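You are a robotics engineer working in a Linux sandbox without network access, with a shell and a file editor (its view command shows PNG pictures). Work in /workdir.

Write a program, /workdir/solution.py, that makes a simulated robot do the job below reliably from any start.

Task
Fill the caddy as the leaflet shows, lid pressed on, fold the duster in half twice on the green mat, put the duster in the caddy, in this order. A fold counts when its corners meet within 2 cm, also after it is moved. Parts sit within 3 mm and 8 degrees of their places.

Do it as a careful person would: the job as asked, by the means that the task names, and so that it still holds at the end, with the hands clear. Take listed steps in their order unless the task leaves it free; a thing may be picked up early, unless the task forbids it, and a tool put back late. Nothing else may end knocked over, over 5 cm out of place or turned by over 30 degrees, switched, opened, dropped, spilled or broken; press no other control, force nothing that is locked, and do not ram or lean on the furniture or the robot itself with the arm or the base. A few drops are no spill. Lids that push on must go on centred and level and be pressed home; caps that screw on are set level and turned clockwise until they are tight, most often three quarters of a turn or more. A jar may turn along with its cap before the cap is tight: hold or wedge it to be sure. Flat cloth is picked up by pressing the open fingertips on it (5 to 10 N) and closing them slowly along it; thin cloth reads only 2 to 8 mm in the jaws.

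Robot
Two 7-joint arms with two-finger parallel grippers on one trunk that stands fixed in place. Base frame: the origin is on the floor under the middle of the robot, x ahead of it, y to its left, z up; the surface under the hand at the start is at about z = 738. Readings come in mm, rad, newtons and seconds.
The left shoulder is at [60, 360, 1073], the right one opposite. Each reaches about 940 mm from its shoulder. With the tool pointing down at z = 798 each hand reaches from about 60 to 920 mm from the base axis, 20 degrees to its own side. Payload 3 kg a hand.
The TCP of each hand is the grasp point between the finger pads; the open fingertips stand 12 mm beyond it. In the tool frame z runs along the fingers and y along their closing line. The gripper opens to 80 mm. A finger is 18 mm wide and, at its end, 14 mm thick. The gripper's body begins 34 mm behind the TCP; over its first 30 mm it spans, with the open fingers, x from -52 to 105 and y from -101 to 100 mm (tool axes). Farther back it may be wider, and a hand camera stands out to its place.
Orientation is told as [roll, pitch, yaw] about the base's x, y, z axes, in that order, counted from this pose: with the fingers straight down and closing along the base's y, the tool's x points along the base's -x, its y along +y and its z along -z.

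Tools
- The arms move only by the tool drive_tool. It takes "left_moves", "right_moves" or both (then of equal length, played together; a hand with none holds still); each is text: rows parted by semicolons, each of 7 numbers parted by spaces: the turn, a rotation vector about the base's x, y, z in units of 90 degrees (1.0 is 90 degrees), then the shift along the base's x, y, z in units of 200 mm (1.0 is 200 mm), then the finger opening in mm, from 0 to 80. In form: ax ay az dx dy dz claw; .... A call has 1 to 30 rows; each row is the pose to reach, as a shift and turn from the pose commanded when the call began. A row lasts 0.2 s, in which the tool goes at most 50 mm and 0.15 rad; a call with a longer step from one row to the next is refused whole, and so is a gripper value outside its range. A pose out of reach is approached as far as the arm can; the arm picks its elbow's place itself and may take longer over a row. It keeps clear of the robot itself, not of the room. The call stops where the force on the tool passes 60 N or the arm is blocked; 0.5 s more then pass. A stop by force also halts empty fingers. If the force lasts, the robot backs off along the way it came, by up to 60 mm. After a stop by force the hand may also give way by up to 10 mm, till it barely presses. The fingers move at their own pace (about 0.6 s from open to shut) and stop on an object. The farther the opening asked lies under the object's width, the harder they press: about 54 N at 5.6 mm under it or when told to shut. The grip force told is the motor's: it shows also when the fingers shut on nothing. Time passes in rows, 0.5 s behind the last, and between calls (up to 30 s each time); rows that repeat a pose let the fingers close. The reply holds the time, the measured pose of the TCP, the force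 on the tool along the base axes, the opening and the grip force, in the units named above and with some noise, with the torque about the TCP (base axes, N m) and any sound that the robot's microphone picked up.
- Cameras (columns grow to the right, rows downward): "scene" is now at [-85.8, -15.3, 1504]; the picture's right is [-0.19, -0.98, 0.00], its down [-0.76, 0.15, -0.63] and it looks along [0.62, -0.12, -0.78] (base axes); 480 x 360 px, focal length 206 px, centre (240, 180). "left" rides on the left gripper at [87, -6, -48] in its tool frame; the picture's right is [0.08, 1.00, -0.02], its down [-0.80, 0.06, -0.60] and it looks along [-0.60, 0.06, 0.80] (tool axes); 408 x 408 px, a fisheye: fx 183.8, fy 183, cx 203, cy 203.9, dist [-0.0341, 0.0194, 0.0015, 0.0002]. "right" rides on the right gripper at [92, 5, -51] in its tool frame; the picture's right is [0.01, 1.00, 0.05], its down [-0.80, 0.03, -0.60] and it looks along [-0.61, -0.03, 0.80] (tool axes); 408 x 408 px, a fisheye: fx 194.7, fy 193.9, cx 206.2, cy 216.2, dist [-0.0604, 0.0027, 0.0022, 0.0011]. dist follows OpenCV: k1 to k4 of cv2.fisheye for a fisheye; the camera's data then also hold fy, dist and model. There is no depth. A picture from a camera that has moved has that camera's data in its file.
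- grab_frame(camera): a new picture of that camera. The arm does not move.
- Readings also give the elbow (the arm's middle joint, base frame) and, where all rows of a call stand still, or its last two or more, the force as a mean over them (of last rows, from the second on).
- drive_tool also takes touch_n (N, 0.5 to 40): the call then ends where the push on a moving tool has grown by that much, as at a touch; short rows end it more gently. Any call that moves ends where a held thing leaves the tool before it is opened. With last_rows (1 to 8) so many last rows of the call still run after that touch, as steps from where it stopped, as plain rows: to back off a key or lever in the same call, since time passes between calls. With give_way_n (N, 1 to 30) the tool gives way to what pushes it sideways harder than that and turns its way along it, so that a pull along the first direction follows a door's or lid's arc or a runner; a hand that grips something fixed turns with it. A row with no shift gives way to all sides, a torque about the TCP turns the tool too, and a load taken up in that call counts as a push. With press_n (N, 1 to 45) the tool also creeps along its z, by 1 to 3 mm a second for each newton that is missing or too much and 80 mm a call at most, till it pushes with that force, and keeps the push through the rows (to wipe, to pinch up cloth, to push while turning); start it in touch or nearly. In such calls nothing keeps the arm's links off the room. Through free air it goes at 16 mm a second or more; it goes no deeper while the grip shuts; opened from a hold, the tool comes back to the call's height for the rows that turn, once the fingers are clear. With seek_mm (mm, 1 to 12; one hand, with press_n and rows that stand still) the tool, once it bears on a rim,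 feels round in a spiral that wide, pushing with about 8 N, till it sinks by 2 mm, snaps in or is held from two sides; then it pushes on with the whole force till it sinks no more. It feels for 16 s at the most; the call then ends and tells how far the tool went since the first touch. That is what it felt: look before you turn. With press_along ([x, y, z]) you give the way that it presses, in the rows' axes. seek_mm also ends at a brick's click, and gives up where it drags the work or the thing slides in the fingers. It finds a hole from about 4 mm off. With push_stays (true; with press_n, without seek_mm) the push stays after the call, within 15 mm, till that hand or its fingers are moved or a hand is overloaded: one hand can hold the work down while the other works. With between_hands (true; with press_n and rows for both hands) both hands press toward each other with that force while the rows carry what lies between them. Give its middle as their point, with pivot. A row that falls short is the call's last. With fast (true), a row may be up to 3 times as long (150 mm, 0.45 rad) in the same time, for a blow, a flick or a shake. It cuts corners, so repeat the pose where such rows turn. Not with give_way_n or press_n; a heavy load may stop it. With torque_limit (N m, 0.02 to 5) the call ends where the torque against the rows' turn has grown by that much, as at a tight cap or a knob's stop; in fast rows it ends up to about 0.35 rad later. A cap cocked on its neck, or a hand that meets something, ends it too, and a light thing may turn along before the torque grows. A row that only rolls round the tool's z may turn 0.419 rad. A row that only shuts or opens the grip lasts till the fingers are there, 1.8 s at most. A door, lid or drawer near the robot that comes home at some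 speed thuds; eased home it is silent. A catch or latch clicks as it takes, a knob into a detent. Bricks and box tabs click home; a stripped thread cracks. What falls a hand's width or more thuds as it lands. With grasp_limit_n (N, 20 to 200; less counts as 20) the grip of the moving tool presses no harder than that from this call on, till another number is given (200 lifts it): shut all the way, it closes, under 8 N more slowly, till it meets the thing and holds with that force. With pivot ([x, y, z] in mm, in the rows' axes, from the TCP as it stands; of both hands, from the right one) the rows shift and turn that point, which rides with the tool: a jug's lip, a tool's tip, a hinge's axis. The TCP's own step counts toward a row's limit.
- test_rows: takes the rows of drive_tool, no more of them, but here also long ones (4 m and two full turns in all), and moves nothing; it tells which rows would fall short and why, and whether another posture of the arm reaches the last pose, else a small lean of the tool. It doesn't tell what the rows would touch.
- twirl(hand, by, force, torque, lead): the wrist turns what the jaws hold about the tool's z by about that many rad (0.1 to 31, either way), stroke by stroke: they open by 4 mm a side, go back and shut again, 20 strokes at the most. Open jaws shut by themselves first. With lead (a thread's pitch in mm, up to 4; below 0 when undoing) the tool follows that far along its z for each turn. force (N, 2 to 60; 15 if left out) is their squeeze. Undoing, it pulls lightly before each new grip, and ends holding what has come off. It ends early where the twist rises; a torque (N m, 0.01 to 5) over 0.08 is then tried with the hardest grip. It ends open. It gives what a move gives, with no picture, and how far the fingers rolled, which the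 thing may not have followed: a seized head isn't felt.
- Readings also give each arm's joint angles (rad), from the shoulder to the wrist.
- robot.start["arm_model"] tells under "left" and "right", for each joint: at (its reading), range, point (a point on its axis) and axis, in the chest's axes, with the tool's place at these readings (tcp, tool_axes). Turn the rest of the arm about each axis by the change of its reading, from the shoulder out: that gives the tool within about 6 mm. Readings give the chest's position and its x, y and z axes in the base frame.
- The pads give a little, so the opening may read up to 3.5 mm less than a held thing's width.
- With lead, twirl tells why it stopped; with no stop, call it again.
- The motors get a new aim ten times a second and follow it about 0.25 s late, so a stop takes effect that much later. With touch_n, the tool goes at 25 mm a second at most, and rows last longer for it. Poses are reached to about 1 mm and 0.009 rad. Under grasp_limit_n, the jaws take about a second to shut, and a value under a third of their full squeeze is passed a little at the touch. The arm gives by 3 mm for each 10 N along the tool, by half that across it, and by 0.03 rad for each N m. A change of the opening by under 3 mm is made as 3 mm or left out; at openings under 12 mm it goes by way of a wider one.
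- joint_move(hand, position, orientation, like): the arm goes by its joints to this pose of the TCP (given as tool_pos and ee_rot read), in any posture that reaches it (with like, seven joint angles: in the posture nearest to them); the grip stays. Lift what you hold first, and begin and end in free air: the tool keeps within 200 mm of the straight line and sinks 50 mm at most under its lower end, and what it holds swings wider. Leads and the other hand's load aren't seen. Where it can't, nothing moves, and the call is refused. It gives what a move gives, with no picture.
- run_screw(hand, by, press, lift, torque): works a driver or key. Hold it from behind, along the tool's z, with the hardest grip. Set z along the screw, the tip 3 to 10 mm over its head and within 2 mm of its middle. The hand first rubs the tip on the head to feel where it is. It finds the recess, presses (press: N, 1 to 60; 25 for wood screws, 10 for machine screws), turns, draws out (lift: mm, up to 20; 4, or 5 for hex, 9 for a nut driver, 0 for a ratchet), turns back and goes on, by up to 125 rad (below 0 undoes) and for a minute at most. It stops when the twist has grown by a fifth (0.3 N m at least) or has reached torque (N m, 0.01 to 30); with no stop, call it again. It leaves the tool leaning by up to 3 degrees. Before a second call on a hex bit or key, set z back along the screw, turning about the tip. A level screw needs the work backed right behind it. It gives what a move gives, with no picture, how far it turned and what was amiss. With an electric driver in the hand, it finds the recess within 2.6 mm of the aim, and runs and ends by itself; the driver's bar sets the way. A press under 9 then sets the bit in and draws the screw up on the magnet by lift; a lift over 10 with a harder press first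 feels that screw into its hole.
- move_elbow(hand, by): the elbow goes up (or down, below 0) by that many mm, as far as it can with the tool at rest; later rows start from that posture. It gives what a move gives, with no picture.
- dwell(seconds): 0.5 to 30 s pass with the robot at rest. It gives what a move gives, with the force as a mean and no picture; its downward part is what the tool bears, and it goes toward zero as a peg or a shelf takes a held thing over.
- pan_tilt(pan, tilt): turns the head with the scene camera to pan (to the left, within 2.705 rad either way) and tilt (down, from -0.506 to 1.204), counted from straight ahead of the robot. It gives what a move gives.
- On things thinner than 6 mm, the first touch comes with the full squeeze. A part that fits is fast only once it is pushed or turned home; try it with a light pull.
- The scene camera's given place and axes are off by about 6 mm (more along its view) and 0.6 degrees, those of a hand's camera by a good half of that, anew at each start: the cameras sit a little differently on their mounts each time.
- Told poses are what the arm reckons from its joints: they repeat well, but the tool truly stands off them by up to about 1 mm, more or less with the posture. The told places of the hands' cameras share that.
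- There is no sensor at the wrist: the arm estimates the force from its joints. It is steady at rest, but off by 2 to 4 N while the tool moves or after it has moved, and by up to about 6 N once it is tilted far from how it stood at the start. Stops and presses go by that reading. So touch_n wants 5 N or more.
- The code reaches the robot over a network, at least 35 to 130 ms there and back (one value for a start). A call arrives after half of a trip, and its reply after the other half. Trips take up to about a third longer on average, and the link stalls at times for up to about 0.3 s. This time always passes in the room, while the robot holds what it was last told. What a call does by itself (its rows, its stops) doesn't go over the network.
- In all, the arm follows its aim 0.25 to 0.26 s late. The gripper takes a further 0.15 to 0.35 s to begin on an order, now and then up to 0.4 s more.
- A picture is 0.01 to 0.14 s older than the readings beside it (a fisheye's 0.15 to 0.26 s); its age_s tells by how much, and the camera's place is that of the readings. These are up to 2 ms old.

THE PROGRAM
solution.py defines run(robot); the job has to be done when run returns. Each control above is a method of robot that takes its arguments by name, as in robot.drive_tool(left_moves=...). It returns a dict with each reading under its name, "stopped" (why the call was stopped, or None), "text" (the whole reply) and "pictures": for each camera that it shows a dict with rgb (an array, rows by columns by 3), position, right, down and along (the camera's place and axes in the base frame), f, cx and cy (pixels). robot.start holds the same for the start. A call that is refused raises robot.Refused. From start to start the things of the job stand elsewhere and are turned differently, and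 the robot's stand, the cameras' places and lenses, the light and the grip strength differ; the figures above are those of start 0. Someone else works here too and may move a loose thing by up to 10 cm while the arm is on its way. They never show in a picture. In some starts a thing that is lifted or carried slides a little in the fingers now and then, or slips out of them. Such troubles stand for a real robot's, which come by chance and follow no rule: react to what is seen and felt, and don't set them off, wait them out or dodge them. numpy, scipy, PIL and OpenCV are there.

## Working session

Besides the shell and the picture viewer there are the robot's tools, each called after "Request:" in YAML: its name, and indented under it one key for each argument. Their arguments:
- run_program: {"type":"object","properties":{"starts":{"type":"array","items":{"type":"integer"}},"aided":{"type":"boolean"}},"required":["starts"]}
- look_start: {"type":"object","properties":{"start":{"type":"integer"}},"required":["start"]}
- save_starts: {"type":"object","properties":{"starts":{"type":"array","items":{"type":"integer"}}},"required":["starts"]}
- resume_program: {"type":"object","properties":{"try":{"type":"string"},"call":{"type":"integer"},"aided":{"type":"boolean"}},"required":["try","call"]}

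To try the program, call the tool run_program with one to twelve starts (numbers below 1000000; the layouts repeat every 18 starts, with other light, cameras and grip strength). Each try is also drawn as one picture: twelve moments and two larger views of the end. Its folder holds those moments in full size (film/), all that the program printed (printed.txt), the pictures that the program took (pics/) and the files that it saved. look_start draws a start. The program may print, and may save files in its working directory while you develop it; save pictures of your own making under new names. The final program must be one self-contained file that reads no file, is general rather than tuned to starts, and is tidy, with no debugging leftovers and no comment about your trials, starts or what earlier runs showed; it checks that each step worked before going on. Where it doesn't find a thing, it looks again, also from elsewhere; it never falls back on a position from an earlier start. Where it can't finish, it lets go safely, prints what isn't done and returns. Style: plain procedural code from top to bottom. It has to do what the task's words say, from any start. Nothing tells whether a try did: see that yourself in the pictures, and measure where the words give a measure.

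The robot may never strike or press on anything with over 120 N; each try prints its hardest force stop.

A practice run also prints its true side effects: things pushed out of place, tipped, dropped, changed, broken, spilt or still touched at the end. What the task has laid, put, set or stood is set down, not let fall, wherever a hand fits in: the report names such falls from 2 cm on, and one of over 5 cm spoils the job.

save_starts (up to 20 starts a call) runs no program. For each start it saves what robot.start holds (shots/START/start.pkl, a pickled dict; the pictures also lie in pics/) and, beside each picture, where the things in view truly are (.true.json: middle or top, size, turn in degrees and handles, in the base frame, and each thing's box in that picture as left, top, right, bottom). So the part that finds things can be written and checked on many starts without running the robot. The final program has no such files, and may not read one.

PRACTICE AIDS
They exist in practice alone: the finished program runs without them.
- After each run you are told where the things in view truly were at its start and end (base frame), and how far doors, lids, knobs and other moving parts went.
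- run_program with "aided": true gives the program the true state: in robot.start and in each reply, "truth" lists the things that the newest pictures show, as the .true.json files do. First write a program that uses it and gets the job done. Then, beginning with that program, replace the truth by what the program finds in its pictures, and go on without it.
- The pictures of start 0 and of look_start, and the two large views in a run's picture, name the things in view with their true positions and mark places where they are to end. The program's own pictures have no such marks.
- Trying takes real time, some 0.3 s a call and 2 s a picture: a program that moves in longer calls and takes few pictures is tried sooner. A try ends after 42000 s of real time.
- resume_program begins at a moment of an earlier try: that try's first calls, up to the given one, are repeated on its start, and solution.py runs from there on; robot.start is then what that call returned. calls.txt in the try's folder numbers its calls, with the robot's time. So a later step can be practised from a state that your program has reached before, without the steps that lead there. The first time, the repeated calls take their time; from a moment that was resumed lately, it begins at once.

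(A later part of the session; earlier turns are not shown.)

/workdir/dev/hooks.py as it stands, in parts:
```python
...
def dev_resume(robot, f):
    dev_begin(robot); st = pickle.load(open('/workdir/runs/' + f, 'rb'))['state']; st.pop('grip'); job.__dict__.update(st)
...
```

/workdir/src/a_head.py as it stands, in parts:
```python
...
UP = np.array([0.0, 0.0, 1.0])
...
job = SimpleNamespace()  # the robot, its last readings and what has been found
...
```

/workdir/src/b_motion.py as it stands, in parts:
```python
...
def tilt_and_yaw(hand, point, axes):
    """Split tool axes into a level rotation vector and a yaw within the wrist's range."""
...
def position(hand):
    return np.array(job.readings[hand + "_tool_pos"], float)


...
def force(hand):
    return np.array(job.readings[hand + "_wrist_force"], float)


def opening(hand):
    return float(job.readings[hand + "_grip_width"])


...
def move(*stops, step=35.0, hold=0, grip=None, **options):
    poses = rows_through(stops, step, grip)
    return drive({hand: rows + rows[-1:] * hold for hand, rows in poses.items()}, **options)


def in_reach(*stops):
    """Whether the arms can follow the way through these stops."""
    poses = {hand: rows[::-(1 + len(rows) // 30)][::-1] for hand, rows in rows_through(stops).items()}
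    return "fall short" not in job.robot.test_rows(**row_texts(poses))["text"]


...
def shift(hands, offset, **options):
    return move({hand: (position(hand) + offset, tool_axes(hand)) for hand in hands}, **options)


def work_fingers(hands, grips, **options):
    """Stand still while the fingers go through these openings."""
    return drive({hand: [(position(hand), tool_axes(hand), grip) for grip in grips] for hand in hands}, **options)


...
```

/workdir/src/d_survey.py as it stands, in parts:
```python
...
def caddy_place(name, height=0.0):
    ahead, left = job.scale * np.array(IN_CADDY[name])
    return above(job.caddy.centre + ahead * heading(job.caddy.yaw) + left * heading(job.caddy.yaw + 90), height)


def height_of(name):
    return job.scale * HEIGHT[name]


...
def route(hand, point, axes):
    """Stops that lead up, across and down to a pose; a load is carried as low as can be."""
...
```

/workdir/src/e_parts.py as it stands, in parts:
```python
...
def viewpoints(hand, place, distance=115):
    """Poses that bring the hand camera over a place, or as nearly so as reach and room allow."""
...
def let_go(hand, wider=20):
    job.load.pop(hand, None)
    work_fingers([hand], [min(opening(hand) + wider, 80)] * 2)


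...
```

```bash
cd /workdir && cat src/e_parts.py src/g_main.py dev/hooks.py dev/x_parts.py dev/build.sh
```

```text
# ---------------------------------------------------------------- close looks

def viewpoints(hand, place, distance=115):
    """Poses that bring the hand camera over a place, or as nearly so as reach and room allow."""
    choices = []
    inward = heading(bearing(SHOULDER[hand] - place))
    for short, pitch in ((0, 10), (0, 25), (50, 10), (50, 30), (100, -10)):
        for yaw in range(0, 360, 15):
            axes = facing(yaw, pitch)
            if short < 100 or heading(yaw) @ inward < -0.7:
                choices.append((place + distance * UP + short * inward - axes @ CAMERA, axes, 1.5 * short + 2 * abs(pitch - 10)))
    return ranked_poses(hand, choices, 80, job.load.get(hand))


def look_at(hand, place, distance=115):
    travel_to_best(hand, viewpoints(hand, place, distance), hold=1)
    return take_picture(hand)


def take_turn(place):
    """The right hand wherever it reaches with ease, else the nearer one; the other makes way."""
    right_reaches = apart(place, SHOULDER["right"]) < max(740, apart(place, SHOULDER["left"]))
    park("left" if right_reaches else "right")
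    return "right" if right_reaches else "left"


def sight_seat(name, distance=115):
    """Look down on the recess or the hole, and put the caddy where it is seen."""
    expected = caddy_place(name, height_of("block"))
    found = find_circle(look_at("right", expected, distance), expected, job.scale * RADIUS[name], distance / 3)
    if found is None:
        raise Setback(f"the caddy's {name} is not where it was expected")
    job.caddy.centre = job.caddy.centre + found - expected
    return found


def measure_caddy():
    """Find the caddy's recess and hole, and from them its place, its yaw and the size of the things."""
    for last in (False, True):
        try:
            recess = sight_seat("recess", 150)
            break
        except Setback:
            job.caddy.yaw += 180
            if last:
                raise
    expected = caddy_place("hole", height_of("block"))
    picture = look_at("right", (recess + expected) / 2, 150)
    recess = find_circle(picture, recess, job.scale * RADIUS["recess"], 15)
    hole = find_circle(picture, expected, job.scale * RADIUS["hole"], 30)
    if recess is None or hole is None:
        raise Setback("the caddy's hole was not found")
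    job.scale = apart(recess, hole) / apart(IN_CADDY["recess"], IN_CADDY["hole"])
    job.caddy.yaw = bearing(recess - hole) - 90
    job.caddy.centre = above(job.caddy.centre + recess - caddy_place("recess"), 0)


def calibrate_camera():
    """See the recess and the hole from several sides, and work out how the right camera sits on its hand."""
    names = ("recess", "hole")
    seats = np.array([caddy_place(name, height_of("block")) for name in names])
    sightings = []
    for seat, turn, distance in ((0, 0, 110), (1, 0, 110), (1, 150, 110), (0, 150, 110), (0, 150, 230), (0, 0, 230)):
        wanted = facing(bearing(seats[0] - SHOULDER["right"]) + turn)
        poses = viewpoints("right", seats[seat], distance)
        travel_to_best("right", sorted(poses, key=lambda pose: -round(np.sum(pose[1] * wanted), 2)), hold=1)
        picture = take_picture("right")
        for index, name in enumerate(names):
            found = find_circle(picture, seats[index], job.scale * RADIUS[name], 18)
            if found is not None:
                sightings.append((picture, index, project(picture, found)))

    def misfits(values):
        places = seats + np.c_[values[6:].reshape(2, 2), [0, 0]]
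        pixels = [project({**picture, **corrected_camera(picture, values[:6])}, places[index]) - pixel
                  for picture, index, pixel in sightings]
        return np.concatenate([*pixels, 0.5 * values[:6] / [3, 3, 3, 0.005, 0.005, 0.005]])

    fit = least_squares(misfits, np.zeros(10), loss="soft_l1")
    log('calib', len(sightings), fit.x[:3], np.degrees(fit.x[3:6]), np.abs(fit.fun).max())
    if len(sightings) < 7 or np.percentile(np.abs(fit.fun), 85) > 1.5:
        raise Setback("the views of the caddy do not agree")
    job.camera_error["right"] = fit.x[:6]


def find_caddy():
    job.caddy = None
    feel_table()
    measure_caddy()
    calibrate_camera()
    measure_caddy()


# ---------------------------------------------------------------- picking up and setting down

def lowest_grasp(axes, grip):
    """Height of the TCP at which the fingertips just clear what lies under them."""
    return 1.5 + np.abs(axes[2]) @ [9, grip / 2 + 14, TIP]


def grasp(hand, point, axes, width, extent):
    """Come down gently round a part, whose outer points are extent, and shut the fingers on it."""
    if go(hand, point, axes, step=5, touch_n=8) and position(hand)[2] > point[2] + 3:
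        raise Setback("the fingers met something on their way down")
    work_fingers([hand], [0, 0], grasp_limit_n=200)
    local = (extent - point) @ axes
    job.load[hand] = SimpleNamespace(width=width, axes=axes, box=[local.min(0), local.max(0)],
                                     height=position(hand)[2] - job.table - ground(point))
    check_hold(hand)


def holds(hand):
    return hand in job.load and abs(opening(hand) - job.load[hand].width) < 7


def check_hold(hand):
    if not holds(hand):
        raise Setback("the fingers do not hold the part")


def let_go(hand, wider=20):
    job.load.pop(hand, None)
    work_fingers([hand], [min(opening(hand) + wider, 80)] * 2)


def set_down(hand, spot, turns=range(0, 360, 20)):
    """Lay what the hand holds on the mat, turned by one of these angles (the first are liked best) since it lay."""
    load = job.load[hand]
    choices = [(above(spot, load.height), turned(UP, turn) @ load.axes, 3 * rank) for rank, turn in enumerate(turns)]
    travel_to_best(hand, ranked_poses(hand, choices, 80), back=8)
    check_hold(hand)
    touch_down(hand, 10)
    let_go(hand)
    shift([hand], 110 * UP)


def fit_in(choices, depth, push):
    """Bring the held part over its seat, which it enters by that depth, and push it in; give what is left to go."""
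    point, axes = travel_to_best("right", ranked_poses("right", choices, opening("right") + 15), back=depth + 20)
    check_hold("right")
    go_exactly("right", point + (depth + 12) * UP, axes)
    touch_down("right", depth + 20)
    log('touched', position("right") - point, force("right"))
    if position("right")[2] > point[2] + depth / 2:
        work_fingers(["right"], [0] * 3, press_n=push, press_along=[0, 0, -1], seek_mm=5)
        log('sought', position("right") - point)
    work_fingers(["right"], [0] * 6, press_n=push, press_along=[0, 0, -1])
    log('pressed', position("right") - point, force("right"), opening("right"))
    return position("right")[2] - point[2]


# ---------------------------------------------------------------- the tin and its lid

def find_round(name, picture, near, within):
    """The middle of the top of the tin or the lid, or None; only the lid has a label inside its rim."""
    found = find_circle(picture, near, job.scale * RADIUS[name], within)
    if found is None or is_yellow(sample(picture, level_grid(found, 12, 1), "tint")).mean() < 0.5:
        return None
    if name == "lid":
        return find_circle(picture, found, job.scale * RADIUS["label"], 5)
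    return found if find_circle(picture, found, 0.85 * job.scale * RADIUS["label"], 5) is None else None


def pick_round(name, guesses):
    """Take the tin or the lid in the upright right hand, bringing it nearer first if need be.

    Gives the middle of its underside in tool axes."""
    for guess in guesses:
        hand, top = take_turn(guess), above(guess, ground(guess) + height_of(name))
        top = find_round(name, look_at(hand, top), top, 40)
        if top is not None:
            break
    else:
        raise Setback(f"the {name} was not found")
    forget(top, 45)
    upright = hand == "right" and apart(top, SHOULDER[hand]) < 780
    foot, radius, choices = top - height_of(name) * UP, job.scale * RADIUS[name], []
    for pitch in (0,) if upright else (0, 10, 20, 30, 40, -10, -20):
        for yaw in range(0, 360, 15):
            axes = facing(yaw, pitch)
            choices.append((foot + max(0.85 * height_of(name), lowest_grasp(axes, 80)) * UP, axes, 2 * abs(pitch)))
    point, axes = travel_to_best(hand, ranked_poses(hand, choices, 80), back=25, grip=80)
    grasp(hand, point, axes, 2 * radius, np.array([foot + radius * heading(angle) for angle in range(0, 360, 30)]))
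    if upright:
        return (foot - position(hand)) @ tool_axes(hand) * [1, 0, 1]
    spot = open_spot(BETWEEN_HANDS, 110)
    set_down(hand, spot)
    return pick_round(name, [spot])


def upright_choices(seat, foot):
    """Poses of the upright hand that bring a point, given in tool axes, to a seat."""
    return [(seat - facing(yaw) @ foot, facing(yaw), 0) for yaw in job.caddy.yaw + np.arange(0, 360, 15)]


def seat_tin():
    """Stand the tin in the caddy's recess."""
    survey()
    foot = pick_round("tin", job.guesses["tin"])
    floor = above(sight_seat("recess", 125), height_of("recess"))
    fit_in(upright_choices(floor, foot), height_of("block") - height_of("recess"), 12)
    let_go("right", 14)
    shift(["right"], 80 * UP, hold=1)
    top = floor + height_of("tin") * UP
    aslant = find_round("tin", take_picture("right"), top, 20)
    straight = find_round("tin", look_at("right", top), top, 20)
    log('tin seen', aslant is not None and aslant - top, straight is not None and straight - top)
    if aslant is None or straight is None or apart(straight, top) > 9 or apart(aslant, straight) > 3:
        raise Setback("the tin does not stand in its recess")
    stow("recess", job.scale * RADIUS["lid"], height_of("recess") + height_of("tin") - 3)


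def close_tin():
    """Set the lid on the tin and press it home."""
    survey()
    foot = pick_round("lid", job.guesses["lid"])
    load = job.load["right"]
    top = caddy_place("recess", height_of("recess") + height_of("tin"))
    top = find_round("tin", look_at("right", top), top, 35)
    if top is None:
        raise Setback("the tin is not where it was put")
    top = above(top, height_of("recess") + height_of("closed tin"))
    overlap = height_of("tin") + height_of("lid") - height_of("closed tin")
    fit_in(upright_choices(top - height_of("lid") * UP, foot), overlap, 20)
    let_go("right", 14)
    top = find_round("lid", look_at("right", top), top, 15)
    if top is None:
        raise Setback("the lid does not lie on the tin")
    travel_to_best("right", ranked_poses("right", upright_choices(top + 14 * UP, [0, 0, TIP]), 0), grip=0, hold=2)
    touch_down("right", 18)
    work_fingers(["right"], [0] * 10, press_n=45)
    proud = position("right")[2] - TIP - top[2]
    log('lid proud', proud, force("right"))
    shift(["right"], 30 * UP)
    work_fingers(["right"], [80, 80])
    if proud > 2.5:
        go("right", top + (proud - height_of("lid") + load.height) * UP, step=10)
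        work_fingers(["right"], [0, 0])
        job.load["right"] = load
        raise Setback("the lid did not go home")


# ---------------------------------------------------------------- the brush

def find_brush(picture, near):
    """The end of the red handle and the level direction from it to the bristles, or None."""
    grid = level_grid(near, 120, 1)
    red = redness(sample(picture, grid, "tint")) * in_view(picture, grid)
    handle = grid[largest_patch(ndimage.binary_opening(red > max(0.65 * np.percentile(red, 99.3), 0.35), iterations=2))]
    if len(handle) < 700:
        return None
    along = np.linalg.svd(handle - handle.mean(0), full_matrices=False)[2][0]
    spread = (handle - handle.mean(0)) @ along
    if abs(np.ptp(spread) / (job.scale * HANDLE_LENGTH) - 1) > 0.15:
        return None
    along *= -np.sign(spread.min() + spread.max())  # the handle thickens toward the bristles
    return handle.mean(0) - 0.543 * job.scale * HANDLE_LENGTH * along, along


def slanted_grasp(place, yaw):
    """The grasp of a lying brush from which a quarter turn of the hand stands it on its handle."""
    axes = facing(yaw, 43)
    return above(place, ground(place) + lowest_grasp(axes, 50)), axes


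def pick_brush(guesses, turned_round=False):
    """Take the brush aslant in the right hand, laying it handy first if need be.

    Gives its handle's end and its direction in tool axes."""
    width, length = height_of("brush"), job.scale * BRUSH_LENGTH
    for guess in guesses:
        hand, near = take_turn(guess), above(guess, ground(guess) + width / 2)
        found = find_brush(look_at(hand, near, 135), near)
        if found:
            break
    else:
        raise Setback("the brush was not found")
    end, along = found
    for share in np.linspace(0, 1, 9):
        forget(end + share * length * along, 24)
    extent = np.concatenate([rectangle(end + length / 2 * along + side * width / 2 * UP, bearing(along), length, width)
                             for side in (-1, 1)])
    slanted = slanted_grasp(end + 0.7 * length * along, bearing(along))
    if hand == "right" and ranked_poses(hand, [(*slanted, 0)], 62) and in_reach(*route(hand, *slanted)):
        travel(hand, slanted[0] + 25 * UP, slanted[1], grip=50)
        grasp(hand, *slanted, width, extent)
        return (end - width / 6 * UP - position(hand)) @ tool_axes(hand) * [1, 0, 1], unit(along + 0.035 * UP) @ slanted[1]
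    if turned_round:
        raise Setback("the brush does not lie handy")

    middle, choices = end + 0.57 * length * along, []
    for turn in (0, 180):
        for pitch, roll in ((0, 0), (20, 0), (35, 0), (-15, 0), (0, 12), (0, -12), (20, 12), (20, -12)):
            axes = facing(bearing(along) + turn, pitch, roll)
            choices.append((above(middle, ground(middle) + lowest_grasp(axes, 45)), axes, abs(pitch) + 4 * abs(roll)))
    grasp(hand, *travel_to_best(hand, ranked_poses(hand, choices, 45), back=25, grip=45), width, extent)
    spot = open_spot(BETWEEN_HANDS, 130)
    yaws = bearing(spot - SHOULDER["right"]) + np.array([80, 60, 100, 120, 40, 140, 160, -60, -80])
    set_down(hand, spot, [yaw - bearing(along) for yaw in yaws if ranked_poses("right", [(*slanted_grasp(spot, yaw), 0)], 80)])
    return pick_brush([spot], True)


def stand_brush():
    """Stand the brush on its handle in the caddy's hole."""
    survey()
    hole = sight_seat("hole")
    end, along = pick_brush(job.guesses["brush"])
    lying = tool_axes("right") @ along
    upright = turned(np.cross(lying, UP), np.degrees(np.arccos(lying[2]))) @ tool_axes("right")
    floor, depth = above(hole, height_of("hole")), height_of("block") - height_of("hole")
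    choices = [(floor - turned(UP, turn) @ upright @ end, turned(UP, turn) @ upright, 0) for turn in range(0, 360, 10)]
    if shift(["right"], 22 * UP, step=8):
        raise Setback("the brush slipped")
    point, axes = travel_to_best("right", ranked_poses("right", choices, 40), back=depth + 20, hold=1)
    seen = find_circle(take_picture("right"), hole, job.scale * RADIUS["hole"], 15)
    log('brush', tt('wax brush'), hole, seen is not None and seen - hole, bearing(axes[:, 2]) - job.caddy.yaw, np.array(job.readings['right_joint angles']))
    if seen is None or apart(seen, hole) > 5:
        raise Setback("the caddy's hole is not where it was")
    if fit_in([(point, axes, 0)], depth, 12) > 0.65 * depth:
        raise Setback("the brush did not enter its hole")
    let_go("right")
    go("right", position("right") - 60 * tool_axes("right")[:, 2], step=15, hold=1)
    handle = np.array([[hole + height * UP + side * axes[:, 1] for side in range(-12, 13)] for height in (15, 30, 45)])
    if (redness(sample(take_picture("right"), handle, "tint")) > 0.5).sum(1).min() < 6:
        raise Setback("the brush does not stand in its hole")
    shift(["right"], 100 * UP)
    stow("hole", 14, height_of("hole") + job.scale * BRUSH_LENGTH)


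# ---------------------------------------------------------------- the job

def empty_hands():
    """Put down on the mat whatever is still held, and lift the open hands clear."""
    for hand in HANDS:
        if holds(hand):
            try:
                go(hand, above(position(hand), max(position(hand)[2] - job.table + 30, 100)), step=15)
                spot = open_spot(BETWEEN_HANDS, 130)
                choices = [(above(spot, 110), turned(UP, turn) @ job.load[hand].axes, 0) for turn in range(0, 360, 20)]
                travel_to_best(hand, ranked_poses(hand, choices, 80))
                set_down(hand, spot)
            except Setback:
                touch_down(hand, position(hand)[2] - job.table - TIP - 2)
        let_go(hand)
        go(hand, above(position(hand), max(position(hand)[2] - job.table, 200)))


def persist(step, attempts):
    """Try a step until it has worked."""
    for attempt in range(attempts):
        try:
            return step()
        except (Setback, job.robot.Refused) as setback:
            log('SETBACK', step.__name__, str(setback)[:90])
            empty_hands()
            if attempt == attempts - 1:
                raise


# ---- development hooks
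import pickle, time, sys, copy, traceback
DEV = SimpleNamespace(n=0, truth={}, tag='', t0=time.time(), log=open('log.txt', 'w'), keep=True, calls=0, last={})
def log(*a):
    txt = ' '.join(np.array2string(x, precision=1, suppress_small=True, separator=',', max_line_width=999).replace('\n', '').replace(' ', '') if isinstance(x, np.ndarray) else ('%.2f' % x if isinstance(x, (float, np.floating)) else str(x)) for x in a)
    DEV.log.write('[%d %.0f] %s\n' % (DEV.calls, job.readings['time_s'], txt)); DEV.log.flush()
def note_truth(r):
    tr = r.get('truth') or []
    if isinstance(tr, dict): tr = tr['things']
    for t in tr: DEV.truth[t['name'] + ('_top' if 'top' in t else '')] = t
def where(): return '<'.join([f.name for f in traceback.extract_stack()[::-1] if f.filename == traceback.extract_stack()[-1].filename and f.name not in ('where', 'call', 'drive', 'move', 'go', 'run', 'take_picture', 'snap')][:3])
class Spy:
    def __init__(s, robot):
        s.r = robot; s.start = robot.start; s.Refused = robot.Refused; note_truth(robot.start); DEV.calls = 0
    def __getattr__(s, name):
        def call(**k):
            r = getattr(s.r, name)(**k); DEV.calls += 1; note_truth(r); DEV.last = r
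            if r.get('stopped') and 'as much as was asked' not in r['stopped']: log('STOP', where(), r['stopped'][:110])
            if name == 'test_rows' and 'short' in r['text']: log('SHORT', where(), r['text'][:150])
            ex = {k: v for k, v in r.items() if 'sound' in k or 'heard' in k or 'microphone' in k}
            if ex: log('SOUND', where(), ex)
            return r
        return call
_take_picture = take_picture
def take_picture(camera):
    p = _take_picture(camera); DEV.n += 1
    if DEV.keep:
        d = {k: v for k, v in p.items() if k != 'tint'}; d['truth'] = DEV.last.get('truth'); d['table'] = getattr(job, 'table', None); d['tools'] = {h: (position(h), tool_axes(h), opening(h)) for h in HANDS}
        d['state'] = {k: v for k, v in job.__dict__.items() if k not in ('robot', 'readings', 'grid')}; d['call'] = DEV.calls
        pickle.dump(d, open('snap_%03d_%s_%s.pkl' % (DEV.n, camera, DEV.tag or where().replace('look_at<', '').split('<')[0]), 'wb'))
    return p
def snap(camera, tag):
    DEV.tag = tag; p = take_picture(camera); DEV.tag = ''; return p
def true(name, key='centre'): return np.array(DEV.truth[name][key], float)
def dev_begin(robot):
    job.robot = Spy(robot); job.readings = dict(robot.start)
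    if 'left_tool_pos' not in job.readings: job.readings.update(robot.dwell(seconds=0.5))
    job.grip = {h: min(opening(h), 80) if job.readings[h + '_gripper_force'] < 5 else 0 for h in HANDS}
    job.camera_error = {h: np.zeros(6) for h in HANDS}; job.mat_tint = {}; job.table = 740.; job.caddy = None; job.scale = 1.0; job.surveys = 0; job.load = {}; job.stowed = []
def dev_resume(robot, f):
    dev_begin(robot); st = pickle.load(open('/workdir/runs/' + f, 'rb'))['state']; st.pop('grip'); job.__dict__.update(st)
def tt(n): t = DEV.truth.get(n); return t and (t['centre'], t['tilt'], t['foot_top_z'])
def run(robot):
    dev_begin(robot)
    try:
        persist(find_caddy, 3); log('caddy', job.caddy.centre - true('caddy'), job.caddy.yaw - 90 - DEV.truth['caddy']['yaw'], job.scale * 280 - true('caddy', 'size')[1])
        for step in (seat_tin, close_tin, stand_brush): persist(step, 7)
        survey()
    except Exception as e:
        log('CRASH', traceback.format_exc()[-300:])
    log('END', [tt(n) for n in ('wax tin', 'tin lid', 'wax brush')], job.table)
    snap('right', 'end')
#!/bin/bash
# build.sh [experiment]  : dev build with hooks; no argument: final build
cd /workdir
if [ -z "$1" ]; then cat src/*.py > solution.py; else cat src/*.py dev/hooks.py "$@" > solution.py; fi
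python -m py_compile solution.py && python -m pyflakes solution.py 2>/dev/null | head
```

```bash
cd /workdir && cat runs/039_start9/log.txt | head -40; echo; cat runs/039_start15/log.txt | head -30; echo; cat runs/039_start11/log.txt; ls runs/039_start9 | head -80
```

```text
[38 49] calib 12 [0.7,1.8,-1.9] [-0.3,-0.1,-0.5] 0.89
[44 53] caddy [0.,1.4,-13.7] 0.57 0.92
[72 93] SETBACK seat_tin the tin was not found
[103 131] touched [0.7,0.7,0.5] [-1.8,-0.7,-0.2]
[104 133] pressed [1.8,0.3,0.4] [-2.1,-1.4,8.8] 48.30
[110 138] tin seen [1.,0.9,-0.] [0.5,0.9,0.]
[150 200] touched [0.9,1.,6.8] [-1.2,0.,0.9]
[151 200] STOP work_fingers<fit_in<close_tin stopped in row 3 (right hand): it sank and bears again, or is held from two sides; the commanded pose is now t
[151 200] SOUND work_fingers<fit_in<close_tin {'heard': 'snap'}
[151 206] sought [1.4,-2.4,0.1]
[152 207] pressed [3.1,-1.7,-0.2] [-7.,-2.7,18.9] 51.30
[155 211] SETBACK close_tin the right hand did not arrive
[189 255] SETBACK close_tin the tin is not where it was put
[224 299] SETBACK close_tin the lid was not found
[251 335] SETBACK close_tin the lid was not found
[278 368] SETBACK close_tin the lid was not found
[305 404] SETBACK close_tin the lid was not found
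[333 444] SETBACK close_tin the lid was not found
[337 448] CRASH ^^^^^^^^^
  File "solution.py", line 884, in persist
    return step()
  File "solution.py", line 748, in close_tin
    foot = pick_round("lid", job.guesses["lid"])
  File "solution.py", line 706, in pick_round
    raise Setback(f"the {name} was not found")
<run_path>.Setback: the lid was not found

[337 448] END [([583.0, -59.0, 771.0], 0, [752.0, 790.0]), ([583.0, -59.0, 788.0], 0, [783.0, 794.0]), ([712.0, 328.0, 761.0], 88, [745.0, 776.0])] 752.30

[38 52] calib 10 [-2.1,3.5,0.4] [-0.4,-0.3,0.] 0.74
[44 58] caddy [0.2,-0.7,-14.8] 0.01 -1.72
[84 112] touched [0.5,0.1,0.7] [0.8,-0.5,-1.5]
[85 114] pressed [0.8,0.1,0.5] [-1.7,-0.5,11.1] 51.80
[91 119] tin seen [1.,-0.5,0.] [1.3,-0.4,-0.]
[131 176] touched [0.,-0.1,7.5] [0.4,-1.6,-2.]
[132 176] STOP work_fingers<fit_in<close_tin stopped in row 3 (right hand): it sank and bears again, or is held from two sides; the commanded pose is now t
[132 182] sought [1.6,-2.9,1.7]
[133 184] pressed [2.6,-2.3,1.4] [-3.8,0.1,19.1] 54.50
[136 188] SETBACK close_tin the right hand did not arrive
[162 218] SETBACK close_tin the tin is not where it was put
[198 262] SETBACK close_tin the lid was not found
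[227 306] SETBACK close_tin the lid was not found
[256 346] SETBACK close_tin the lid was not found
[284 380] SETBACK close_tin the lid was not found
[312 420] SETBACK close_tin the lid was not found
[316 424] CRASH ^^^^^^^^^
  File "solution.py", line 884, in persist
    return step()
  File "solution.py", line 748, in close_tin
    foot = pick_round("lid", job.guesses["lid"])
  File "solution.py", line 706, in pick_round
    raise Setback(f"the {name} was not found")
<run_path>.Setback: the lid was not found

[316 424] END [([566.0, -79.0, 761.0], 0, [741.0, 781.0]), ([566.0, -79.0, 781.0], 0, [775.0, 786.0]), ([565.0, 227.0, 750.0], 88, [734.0, 766.0])] 741.20

[27 32] SHORT in_reach<travel_to_best<calibrate_camera right hand would fall short: row 20, 21, 22, 23, 24, 25 (row 20: joint 4 at its end (1 is at the shoulder); short by 6.0 mm and 0.07 rad; another post
[31 37] SHORT in_reach<travel_to_best<calibrate_camera right hand would fall short: row 5, 6, 7, 8, 9, 10, 11, 12, 13 (row 5: the arm would meet the robot's body; short by 11.0 mm and 0.122 rad; another po
[32 37] SHORT in_reach<travel_to_best<calibrate_camera right hand would fall short: row 4, 5, 6, 7, 8, 9, 10, 11, 12, 13, 14, 15, 16, 17, 18, 19, 20, 21, 22 (row 4: the arm would meet the robot's body; sho
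[33 37] SHORT in_reach<travel_to_best<calibrate_camera right hand would fall short: row 4, 5, 6, 7, 8, 9, 10, 11, 12, 13 (row 4: the arm would meet the robot's body; short by 8.0 mm and 0.07 rad; another p
[37 41] SHORT in_reach<travel_to_best<calibrate_camera right hand would fall short: row 6, 7, 8 (row 6: joint 2, 4 at its end (1 is at the shoulder); short by 14.0 mm and 0.087 rad; no clear posture reache
[43 49] calib 10 [3.1,1.3,-2.8] [-0.,-0.,-0.2] 0.51
[49 53] caddy [-0.6,0.5,-14.2] -0.09 -1.18
[89 115] touched [0.6,0.3,6.] [-0.2,-0.2,-0.1]
[90 132] sought [-0.7,-8.4,3.4]
[91 134] pressed [-2.2,-8.6,3.2] [-3.7,2.4,20.] 48.80
[97 140] tin seen [-1.5,-8.,0.] [-0.9,-8.8,0.]
[124 177] SOUND touch_down<fit_in<close_tin {'heard': 'snap'}
[124 179] touched [0.5,-0.7,1.6] [-0.3,-0.4,-0.4]
[125 179] STOP work_fingers<fit_in<close_tin stopped in row 3 (right hand): the force on the tool passed its limit at 69 N (the readings are from after the
[125 180] pressed [2.3,-0.8,0.9] [0.2,-0.6,1.9] 52.30
[133 189] STOP work_fingers<close_tin<persist stopped in row 3 (right hand): the force on the tool passed its limit at 82 N (the readings are from after the
[133 191] lid proud 0.12 [0.6,1.5,2.6]
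[174 255] brush ([343.0, -448.0, 845.0], 0, [786.0, 904.0]) [342.8,-447.1,764.6] [-0.6,-0.4,0.] 181.77 [0.1,0.2,-0.4,2.5,0.,1.3,-3.2]
[179 261] touched [0.2,-0.2,-0.6] [1.7,-1.6,0.4]
[180 263] pressed [0.6,-0.3,-0.6] [-0.8,-1.9,11.9] 17.60
[196 284] END [([373.0, -356.0, 775.0], 0, [756.0, 795.0]), ([373.0, -356.0, 793.0], 0, [788.0, 799.0]), ([343.0, -447.0, 806.0], 0, [747.0, 865.0])] 744.80
calls.txt
film
film.png
log.txt
pics
printed.txt
snap_001_left_survey.pkl
snap_002_right_survey.pkl
snap_003_left_survey.pkl
snap_004_right_survey.pkl
snap_005_left_survey.pkl
snap_006_right_survey.pkl
snap_007_right_sight_seat.pkl
snap_008_right_measure_caddy.pkl
snap_009_right_calibrate_camera.pkl
snap_010_right_calibrate_camera.pkl
snap_011_right_calibrate_camera.pkl
snap_012_right_calibrate_camera.pkl
snap_013_right_calibrate_camera.pkl
snap_014_right_calibrate_camera.pkl
snap_015_right_sight_seat.pkl
snap_016_right_measure_caddy.pkl
snap_017_left_survey.pkl
snap_018_right_survey.pkl
snap_019_left_survey.pkl
snap_020_right_survey.pkl
snap_021_left_survey.pkl
snap_022_right_survey.pkl
snap_023_left_pick_round.pkl
snap_024_right_pick_round.pkl
snap_025_left_survey.pkl
snap_026_right_survey.pkl
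snap_027_left_survey.pkl
snap_028_right_survey.pkl
snap_029_left_survey.pkl
snap_030_right_survey.pkl
snap_031_right_pick_round.pkl
snap_032_right_sight_seat.pkl
snap_033_right_seat_tin.pkl
snap_034_right_seat_tin.pkl
snap_035_left_survey.pkl
snap_036_right_survey.pkl
snap_037_left_survey.pkl
snap_038_right_survey.pkl
snap_039_left_survey.pkl
snap_040_right_survey.pkl
snap_041_left_pick_round.pkl
snap_042_right_pick_round.pkl
snap_043_right_close_tin.pkl
snap_044_left_survey.pkl
snap_045_right_survey.pkl
snap_046_left_survey.pkl
snap_047_right_survey.pkl
snap_048_left_survey.pkl
snap_049_right_survey.pkl
snap_050_left_pick_round.pkl
snap_051_left_pick_round.pkl
snap_052_right_pick_round.pkl
snap_053_right_close_tin.pkl
snap_054_left_survey.pkl
snap_055_right_survey.pkl
snap_056_left_survey.pkl
snap_057_right_survey.pkl
snap_058_left_survey.pkl
snap_059_right_survey.pkl
snap_060_left_pick_round.pkl
snap_061_left_pick_round.pkl
snap_062_right_pick_round.pkl
snap_063_left_survey.pkl
snap_064_right_survey.pkl
snap_065_left_survey.pkl
snap_066_right_survey.pkl
snap_067_left_survey.pkl
snap_068_right_survey.pkl
snap_069_right_pick_round.pkl
snap_070_left_pick_round.pkl
snap_071_left_pick_round.pkl
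snap_072_left_survey.pkl
snap_073_right_survey.pkl
snap_074_left_survey.pkl
```

```bash
cd /workdir && cat dev/base0.py dev/lib.py dev/vis.py
```

```text
import time, pickle, json
import numpy as np
import cv2
from scipy.spatial.transform import Rotation as Rot

DOWN = np.diag([-1.0, 1.0, -1.0])
S = {}

def note(r):
    S.setdefault('r', {}).update(r)
    if 'truth' in r and r['truth']:
        tr = r['truth']
        if isinstance(tr, dict): tr = tr.get('things', tr)
        for t in tr:
            S.setdefault('truth', {})[t['name'] + ('_top' if 'top' in t else '')] = t
    return r

def pos(h): return np.array(S['r'][h + '_tool_pos'], float)
def rot(h): return Rot.from_euler('xyz', S['r'][h + '_ee_rot']).as_matrix() @ DOWN
def force(h): return np.array(S['r'][h + '_wrist_force'], float)
def width(h): return S['r'][h + '_grip_width']
def E(roll=0, pitch=0, yaw=0): return Rot.from_euler('xyz', [roll, pitch, yaw], degrees=True).as_matrix() @ DOWN

def begin(robot):
    S['robot'] = robot
    note(robot.start)
    S['grip'] = {h: (80 if robot.start[h + '_gripper_force'] < 5 and width(h) > 75 else (width(h) if robot.start[h + '_gripper_force'] < 5 else 0)) for h in ('left', 'right')}
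    S['n'] = 0

def rows_text(rows):
    return '; '.join(' '.join('%.5f' % v for v in r) for r in rows)

def move(targets, step=40.0, astep=0.13, hold=0, **kw):
    """targets: {hand: (pos|None, R|None, grip|None)}"""
    while True:
        plan = {}
        n = 1
        for h, (p, R, g) in targets.items():
            dp = np.zeros(3) if p is None else np.asarray(p, float) - pos(h)
            rv = np.zeros(3) if R is None else Rot.from_matrix(R @ rot(h).T).as_rotvec()
            if g is not None: S['grip'][h] = g
            plan[h] = (dp, rv)
            n = max(n, int(np.ceil(np.linalg.norm(dp) / step)), int(np.ceil(np.linalg.norm(rv) / astep)))
        m = min(n, 30)
        fr = [(i + 1) / n for i in range(m)]
        if m == n: fr += [1.0] * min(hold, 30 - m)
        args = {h + '_moves': rows_text([list(rv * f / (np.pi / 2)) + list(dp * f / 200) + [S['grip'][h]] for f in fr]) for h, (dp, rv) in plan.items()}
        r = note(S['robot'].drive_tool(**args, **kw))
        if r['stopped']: print('  stopped:', r['stopped'])
        if m == n or r['stopped']: return r

def go(h, p=None, R=None, g=None, **kw):
    return move({h: (p, R, g)}, **kw)

def snap(cam, tag=''):
    r = note(S['robot'].grab_frame(camera=cam))
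    p = r['pictures'][cam]
    S['n'] += 1
    d = dict(p); d['truth'] = r.get('truth'); d['read'] = {k: v for k, v in r.items() if k not in ('pictures', 'truth')}
    pickle.dump(d, open('snap_%03d_%s_%s.pkl' % (S['n'], cam, tag), 'wb'))
    return p

def show(h, tag=''):
    r = S['r']
    print(tag, 't=%.1f' % r['time_s'], 'wall=%.0f' % (time.time() - T0), h, r[h + '_tool_pos'], r[h + '_ee_rot'], 'F', r[h + '_wrist_force'], 'w', width(h), r[h + '_gripper_force'], 'q', r[h + '_joint angles'])
T0 = time.time()

def cloth():
    t = S['truth']['duster']
    return np.array(t['own_corners']), t
def pc(tag=''):
    c, t = cloth()
    print(tag, 'corners', c.astype(int).tolist(), 'open', t['lies_open'], 'top', t['top_z'], {k: v for k, v in t.items() if k not in ('name', 'own_corners', 'corners', 'lies_open', 'top_z', 'box')}, 'wall=%.0f' % (time.time() - T0), 't', S['r']['time_s'])

def drive(h, rows, **kw):
    r = note(S['robot'].drive_tool(**{h + '_moves': rows_text(rows)}, **kw))
    S['grip'][h] = rows[-1][6]
    if r['stopped']: print('  stopped:', r['stopped'])
    return r

def pinch(h, xy, yaw, zt, op=40, press=7):
    go(h, [xy[0], xy[1], zt + 70], E(0, 0, yaw), op)
    go(h, [xy[0], xy[1], zt + 20], E(0, 0, yaw), op, step=25)
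    show(h, 'above')
    drive(h, [[0] * 6 + [op]] * 5 + [[0] * 6 + [g] for g in np.linspace(op, 0, 8)[1:]] + [[0] * 7] * 2, press_n=press)
    show(h, 'pinched')

def drive2(rows, **kw):
    r = note(S['robot'].drive_tool(**{h + '_moves': rows_text(x) for h, x in rows.items()}, **kw))
    for h in rows: S['grip'][h] = rows[h][-1][6]
    if r['stopped']: print('  stopped:', r['stopped'])
    return r
def both(d, **kw):
    return move({h: (pos(h) + d, None, None) for h in ('left', 'right')}, **kw)

def path(ways, step=35.0, astep=0.13, hold=0, **kw):
    """ways: list of {hand: (p, R)}; all the same hands"""
    hands = list(ways[0])
    cur = {h: (pos(h), rot(h)) for h in hands}
    poses = []
    for w in ways:
        w = {h: (cur[h][0] if w[h][0] is None else np.asarray(w[h][0], float), cur[h][1] if w[h][1] is None else w[h][1]) for h in hands}
        rv = {h: Rot.from_matrix(w[h][1] @ cur[h][1].T).as_rotvec() for h in hands}
        n = max([1] + [int(np.ceil(max(np.linalg.norm(w[h][0] - cur[h][0]) / step, np.linalg.norm(rv[h]) / astep))) for h in hands])
        for i in range(1, n + 1):
            poses.append({h: (cur[h][0] + (w[h][0] - cur[h][0]) * i / n, Rot.from_rotvec(rv[h] * i / n).as_matrix() @ cur[h][1]) for h in hands})
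        cur = w
    poses += [poses[-1]] * hold
    while poses:
        part, poses = poses[:30], poses[30:]
        r = drive2({h: [list(Rot.from_matrix(q[h][1] @ rot(h).T).as_rotvec() / (np.pi / 2)) + list((q[h][0] - pos(h)) / 200) + [S['grip'][h]] for q in part] for h in hands}, **kw)
        if r['stopped']: break
    for h in hands:
        e = np.linalg.norm(pos(h) - cur[h][0])
        if e > 4: print('  short', h, round(e))
    return r

def pinchn(spec, zt, op=30, press=7, n=3):
    move({h: ([p[0], p[1], zt + 60], R, op) for h, (p, R) in spec.items()})
    move({h: ([p[0], p[1], zt + 17], R, op) for h, (p, R) in spec.items()}, step=25)
    t = S['r']['time_s']
    rows = [[0] * 6 + [op]] * 4 + [[0] * 7] * 2
    r = drive2({h: rows for h in spec}, press_n=press, grasp_limit_n=45)
    for h in spec: print('pinch took %.1f' % (r['time_s'] - t), h, pos(h), 'w', width(h), r[h + '_gripper_force'], force(h))
def V(*a): return np.array(a, float)
def unit(v): return v / np.linalg.norm(v)
def tc(tag=''):
    snap('scene', tag); pc(tag)
def pinchr(spec, zt, op=48, press=10):
    for i in range(3):
        pinchn(spec, zt, op, press)
        spec = {h: v for h, v in spec.items() if width(h) < 0.8 or width(h) > 12}
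        if not spec: return
        move({h: (pos(h) + [0, 0, 15], None, None) for h in spec})
        op += 6
    raise SystemExit('pinch failed')

def linefold(a, b, zt, half, centre, yaw2, side, inset=14, lean=0, op=48):
    """a: left end, b: right end of the fold line; lay toward side * normal"""
    u = unit((b - a) * V(1, 1, 0)); yaw = np.degrees(np.arctan2(u[1], u[0]))
    a = a + inset * u; b = b - inset * u
    RL, RR = E(0, -lean, yaw), E(0, -lean, yaw + 180)
    move({'left': (a - 40 * u + V(0, 0, 130), E(0, -lean, yaw / 2), op), 'right': (b + 40 * u + V(0, -80, 130), E(0, -lean, (yaw + 180) / 2), op)})
    move({'left': (a - 40 * u + V(0, 0, 130), RL, op), 'right': (b + 40 * u + V(0, 0, 130), RR, op)})
    pinchr({'left': (a, RL), 'right': (b, RR)}, zt, op); snap('left'); snap('right'); pc('pinched'); show('left'); show('right')
    d = np.linalg.norm((pos('left') - pos('right'))[:2]) / 2; m = (a + b) / 2
    def W(m, z, yaw, roll=0):
        u = V(np.cos(np.radians(yaw)), np.sin(np.radians(yaw)), 0); m = V(m[0], m[1], zt + z)
        T = Rot.from_rotvec(u * np.radians(roll)).as_matrix()
        return {'left': (m - d * u, T @ E(0, -lean, yaw)), 'right': (m + d * u, T @ E(0, -lean, yaw + 180))}
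    n = side * V(-np.sin(np.radians(yaw2)), np.cos(np.radians(yaw2)), 0)
    s = centre - n * (half / 2 + 40)
    path([W(m, half + 30, yaw), W(s, half + 30, yaw2)], step=25, hold=4); snap('left'); snap('right'); pc('hang')
    path([W(s + 30 * n, half + 5, yaw2), W(s + (30 + half * 0.8) * n, 45, yaw2, -side * 15), W(s + (40 + half) * n, 21, yaw2, -side * 20)], step=20, hold=2); snap('left'); snap('right'); pc('laid')
    move({'left': (None, None, 25), 'right': (None, None, 25)}, hold=1)
    both([0, 0, 80]); snap('left'); snap('right'); pc('released')
import sys, glob, pickle, json, os
sys.path.insert(0, '/workdir/dev')
import vis
for f in sorted(glob.glob('/workdir/src/*.py')): exec(compile(open(f).read(), f, 'exec'))
np.set_printoptions(precision=2, suppress=True, linewidth=200)
def fix(p):
    p.setdefault('place', np.array(p['position'], float)); p.setdefault('axes', np.array([p['right'], p['down'], p['along']], float)); return p
def load(f): return fix(pickle.load(open(f, 'rb')))
def alltruth(pics):
    T = {}
    for p in pics: T.update(vis.things(p))
    return T
class FakeRobot:
    def grab_frame(s, camera): return {'pictures': {camera: s.p}}
def retake(f):
    p = pickle.load(open(f, 'rb')); h = 'left' if '_left_' in f else 'right'
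    job.robot = FakeRobot(); job.robot.p = p; job.readings = {}
    for k, (pos, ax, op) in p['tools'].items():
        job.readings.update({k + '_tool_pos': pos, k + '_ee_rot': Rotation.from_matrix(ax @ TOOL_DOWN.T).as_euler('xyz'), k + '_grip_width': op})
    if 'state' in p: job.__dict__.update(p['state'])
    return take_picture(h)
def reset():
    job.__dict__.clear(); job.camera_error = {h: np.zeros(6) for h in HANDS}; job.mat_tint = {}; job.table = 738.; job.caddy = None; job.scale = 1.0
def draw_map(pics, f=0.75):
    g = job.grid; im = np.zeros(g.shape); n = np.zeros(g.shape[:2])
    for p in pics: v = in_view(p, g); im += sample(p, g) * v[..., None]; n += v
    im = (im / np.maximum(n, 1)[..., None])[..., ::-1].astype(np.uint8).copy()
    px = lambda q: (int((q[1] - g[0, 0, 1]) / CELL), int((q[0] - g[0, 0, 0]) / CELL))
    im[job.free ^ ndimage.binary_erosion(job.free)] = (0, 255, 0)
    for k, c in (('others', (255, 0, 0)), ('parts', (255, 255, 255)), ('duster', (0, 0, 0))):
        for q in job.things.get(k, []): im[px(q)[::-1]] = c
    for o in (job.mat, caddy_outline()): cv2.polylines(im, [np.array([px(q) for q in o])], True, (255, 0, 255))
    for k, c in (('tin', (0, 255, 255)), ('lid', (255, 255, 0)), ('brush', (0, 0, 255))): cv2.circle(im, px(job.guesses[k][0]), 14, c, 1)
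    return im[::-1, ::-1][50:-70].copy()
import sys, pickle, glob, os, numpy as np, cv2
def project(pic, pts):
    A = np.array([pic['right'], pic['down'], pic['along']], float)
    q = (np.asarray(pts, float) - np.array(pic['position'], float)) @ A.T
    if pic.get('model') == 'fisheye':
        r = np.hypot(q[..., 0], q[..., 1]) + 1e-9
        th = np.arctan2(r, q[..., 2]); k = pic['dist']
        s = th * (1 + k[0] * th**2 + k[1] * th**4 + k[2] * th**6 + k[3] * th**8) / r
    else: s = 1 / np.maximum(q[..., 2], 1e-6)
    return np.stack([pic['cx'] + pic['f'] * q[..., 0] * s, pic['cy'] + pic.get('fy', pic['f']) * q[..., 1] * s], -1)
def things(pic):
    t = pic.get('truth') or []
    if isinstance(t, dict): t = t['things']
    return {x['name'] + ('_top' if 'top' in x else ''): x for x in t}
def ortho(pic, c, z, half=160, res=1.0):
    g = np.arange(-half, half, res)
    X, Y = np.meshgrid(c[0] - g, c[1] - g, indexing='ij')
    uv = project(pic, np.stack([X, Y, np.full_like(X, z)], -1)).astype(np.float32)
    return cv2.remap(pic['rgb'][..., ::-1].copy(), uv[..., 0], uv[..., 1], cv2.INTER_CUBIC)
def tile(ims, cols, out):
    H = max(i.shape[0] for i in ims); W = max(i.shape[1] for i in ims)
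    ims = [np.pad(i, ((0, H - i.shape[0]), (0, W - i.shape[1]), (0, 0))) for i in ims]
    while len(ims) % cols: ims.append(np.zeros_like(ims[0]))
    cv2.imwrite(out, np.vstack([np.hstack(ims[i:i + cols]) for i in range(0, len(ims), cols)]))
COL = [(0, 0, 255), (255, 0, 0), (255, 0, 255), (255, 255, 255)]
def label(f): return f.split('/')[-2].split('_')[-1][5:] + ':' + os.path.basename(f)[5:-4]
if __name__ == '__main__':
    mode, out, cols, half, res = sys.argv[1], sys.argv[2], int(sys.argv[3]), float(sys.argv[4]), float(sys.argv[5])
    ims = []
    for f in sys.argv[6:]:
        p = pickle.load(open(f, 'rb')); T = things(p)
        if 'duster' not in T: continue
        d = T['duster']; c = np.array(d['centre']); cs = np.array(d['own_corners'])
        if mode == 'top':
            z = T['green mat_top']['top'][2] if 'green mat_top' in T else cs[:, 2].min()
            im = ortho(p, c, z, half, res); o = np.array(p['position'])
            q = o + (cs - o) * ((z - o[2]) / (cs[:, 2] - o[2]))[:, None]
            uv = np.stack([c[1] - q[:, 1] + half, c[0] - q[:, 0] + half], 1) / res
        else:
            m = project(p, c); M = np.array([[1 / res, 0, (half - m[0]) / res], [0, 1 / res, (half - m[1]) / res]])
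            if p.get('model') == 'fisheye': M = -M + [[0, 0, 2 * half / res]] * 2
            im = cv2.warpAffine(p['rgb'][..., ::-1].copy(), M, (int(2 * half / res),) * 2, flags=cv2.INTER_CUBIC)
            uv = project(p, cs) @ M[:, :2].T + M[:, 2]
        for i, u in enumerate(uv): cv2.circle(im, tuple(int(x) for x in u), 7, COL[i], 1)
        cv2.putText(im, label(f), (3, 15), 0, 0.5, (0, 0, 255), 1); ims.append(im)
    tile(ims, cols, out)
```

```bash
cd /workdir && sed -n '150,158p' runs/039_start9/calls.txt | cut -c1-1500; echo; sed -n '132,138p' runs/039_start15/calls.txt | cut -c1-1500; cat runs/039_start9/printed.txt | head
```

```text
150 200.3 s drive_tool
151 205.6 s drive_tool
152 207.4 s drive_tool
153 209.4 s drive_tool
154 209.6 s test_rows
155 211.4 s drive_tool
156 212.6 s drive_tool
157 213.4 s drive_tool
158 214.8 s drive_tool

132 182.2 s drive_tool
133 184.0 s drive_tool
134 186.0 s drive_tool
135 186.1 s test_rows
136 187.8 s drive_tool
137 189.2 s drive_tool
138 189.9 s drive_tool
```

```bash
cd /workdir && cat > dev/x_try.py <<'EOF'
def run(robot):
    dev_resume(robot, '039_start9/snap_043_right_close_tin.pkl')
    job.load = {}
    top = caddy_place("recess", height_of("recess") + height_of("closed tin"))
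    print(position('right'), job.readings['right_ee_rot'], job.readings['right_joint angles'], job.grip, top)
    p, a = viewpoints('right', top)[0]
    r = route('right', p, a)
    print([(s['right'][0], tilt_and_yaw('right', *s['right'])) for s in r])
    print(in_reach(*r))
    move(*r, step=40, hold=1)
    print(job.readings['text'])
EOF
dev/build.sh dev/x_try.py
```

```text
(no output)
```

Request:
resume_program:
  try: "039_start9"
  call: 153
  aided: true

```text
start 9: the program ran to its end; ended at 211 s after 2 calls; force stops 0; side effects: none; picture: runs/040_start9/film.png
truly, at the start (base frame, mm): wax tin middle [799.0, 218.0, 771.0], turned 64.0 degrees; wax brush middle [712.0, 328.0, 761.0], turned 12.0 degrees; tin lid middle [919.0, 406.0, 757.0], turned 69.0 degrees; duster middle [577.0, 325.0, 770.0], its own corners [[663.0, 383.0, 753.0], [667.0, 296.0, 763.0], [507.0, 305.0, 753.0], [541.0, 417.0, 753.0]], 24% lying open; green mat top [793.0, 21.0, 752.0], turned -86.0 degrees; caddy top [739.0, -258.0, 758.0], turned -78.0 degrees; caddy middle [706.0, -266.0, 766.0], turned -78.0 degrees
truly, at the end (base frame, mm): wax tin middle [601.0, -246.0, 782.0], turned 93.0 degrees; wax brush middle [712.0, 328.0, 761.0], turned 13.0 degrees; tin lid middle [601.0, -246.0, 800.0], turned 70.0 degrees; duster middle [577.0, 325.0, 770.0], its own corners [[663.0, 383.0, 753.0], [667.0, 296.0, 763.0], [507.0, 305.0, 753.0], [541.0, 417.0, 753.0]], 24% lying open; green mat top [793.0, 21.0, 752.0], turned -86.0 degrees; caddy top [742.0, -259.0, 758.0], turned -78.0 degrees; caddy middle [708.0, -266.0, 766.0], turned -78.0 degrees; ladder rung middle [677.0, -522.0, 863.0], turned -86.0 degrees; ladder rung middle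 [739.0, -518.0, 863.0], turned -86.0 degrees; rung stand middle [677.0, -522.0, 768.0], turned 4.0 degrees; ladder rung middle [614.0, -526.0, 863.0], turned -86.0 degrees; waxing caddy leaflet middle [997.0, -61.0, 875.0], turned -100.0 degrees
[ 602.  -246.8  807.6] [0.0, -0.01, -0.038] [0.03, 0.473, 0.162, 2.201, -0.171, 0.469, 0.367] {'left': 70.7, 'right': 65.4} [ 597.26828053 -246.0505403   805.03280359]
[(array([ 602. , -246.8,  852.3]), (array([-0.00037991, -0.00999278,  0.        ]), np.float64(-2.1772396214971295))), (array([ 677.21856942, -246.0505403 ,  855.16407995]), (array([ 0.        ,  0.17453293, -0.        ]), np.float64(-7.105427357601002e-15))), (array([ 677.21856942, -246.0505403 ,  855.16407995]), (array([ 0.        ,  0.17453293, -0.        ]), np.float64(-7.105427357601002e-15)))]
True
time_s: 211.4
left_tool_pos: [480.2, 419.8, 1083.1]
left_ee_rot: [0.0, 0.0, 0.002]
left_wrist_force: [-0.5, 0.4, 0.3]
left_mean force: [-0.64, 0.32, -0.08]
left_ft_torque: [0.02, 0.03, -0.02]
left_grip_width: 70.7
left_gripper_force: 0.1
left_joint angles: [0.552, -0.478, -0.632, 2.431, -0.305, 1.126, 0.112]
left_elbow: [11.9, 447.0, 1384.0]
right_tool_pos: [676.1, -246.8, 845.4]
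right_ee_rot: [0.0, 0.18, -0.005]
right_wrist_force: [-1.5, 0.7, -0.2]
right_mean force: [-0.65, 0.48, 0.12]
right_ft_torque: [-0.11, -0.23, 0.22]
right_grip_width: 65.4
right_gripper_force: 0.0
right_joint angles: [0.002, 0.627, 0.194, 1.756, -0.101, 0.949, 0.241]
right_elbow: [311.1, -343.9, 1282.1]
right joints allow a turn about the tool's z of: [2.443, -4.363]
chest position: [0.2, 0.2, 1073.1]
chest axes: [[1.0, 0.0, -0.0001], [0.0, 1.0, 0.0], [0.0001, 0.0, 1.0]]
head pan, tilt: [0.021, 0.791]
```

```bash
cd /workdir && cat > dev/x_try.py <<'EOF'
def run(robot):
    dev_resume(robot, '039_start9/snap_043_right_close_tin.pkl')
    def s(t): print(t, position('right'), force('right'), opening('right'), job.readings['stopped'])
    s('start')
    work_fingers(["right"], [0] * 6, press_n=20, press_along=[0, 0, -1]); s('pressed')
    let_go('right', 14); s('let go')
    work_fingers(['right'], [65] * 3); s('still')
    shift(['right'], 20 * UP); s('up 20')
    shift(['right'], 20 * UP); s('up 20')
EOF
dev/build.sh dev/x_try.py
```

```text
(no output)
```

Request:
resume_program:
  try: "039_start9"
  call: 151
  aided: true

```text
start 9: the program ran to its end; ended at 212 s after 5 calls; force stops 0; side effects: none; picture: runs/041_start9/film.png
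truly, at the start (base frame, mm): wax tin middle [799.0, 218.0, 771.0], turned 64.0 degrees; wax brush middle [712.0, 328.0, 761.0], turned 12.0 degrees; tin lid middle [919.0, 406.0, 757.0], turned 69.0 degrees; duster middle [577.0, 325.0, 770.0], its own corners [[663.0, 383.0, 753.0], [667.0, 296.0, 763.0], [507.0, 305.0, 753.0], [541.0, 417.0, 753.0]], 24% lying open; green mat top [793.0, 21.0, 752.0], turned -86.0 degrees; caddy top [739.0, -258.0, 758.0], turned -78.0 degrees; caddy middle [706.0, -266.0, 766.0], turned -78.0 degrees
truly, at the end (base frame, mm): wax tin middle [601.0, -245.0, 782.0], turned 90.0 degrees; wax brush middle [712.0, 328.0, 761.0], turned 13.0 degrees; tin lid middle [601.0, -245.0, 800.0], turned 67.0 degrees; duster middle [577.0, 325.0, 770.0], its own corners [[663.0, 383.0, 753.0], [667.0, 296.0, 763.0], [507.0, 305.0, 753.0], [541.0, 417.0, 753.0]], 24% lying open; green mat top [793.0, 21.0, 752.0], turned -86.0 degrees; caddy top [742.0, -260.0, 758.0], turned -78.0 degrees; caddy middle [709.0, -267.0, 766.0], turned -78.0 degrees; ladder rung middle [614.0, -526.0, 863.0], turned -86.0 degrees; ladder rung middle [677.0, -522.0, 863.0], turned -86.0 degrees; rung stand middle [677.0, -522.0, 768.0], turned 4.0 degrees; ladder rung middle [739.0, -518.0, 863.0], turned -86.0 degrees; waxing caddy leaflet middle [997.0, -61.0, 875.0], turned -100.0 degrees
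start [ 600.6 -247.4  807.7] [-1.5 -0.2 -0.6] 51.3 stopped in row 3 (right hand): it sank and bears again, or is held from two sides; the commanded pose is now the measured one
pressed [ 602.1 -246.8  807.4] [-7.  -2.7 18.9] 51.3 None
let go [ 602.5 -246.7  806.7] [-1.9 -0.2  0.3] 65.4 None
still [ 602.6 -246.8  806.8] [-1.9 -0.1  0.3] 65.4 None
up 20 [ 601.1 -247.5  818.2] [-1.8  0.3  0.7] 65.4 None
up 20 [ 600.7 -247.9  837.7] [-0.4 -0.6 -1.3] 65.4 None
```

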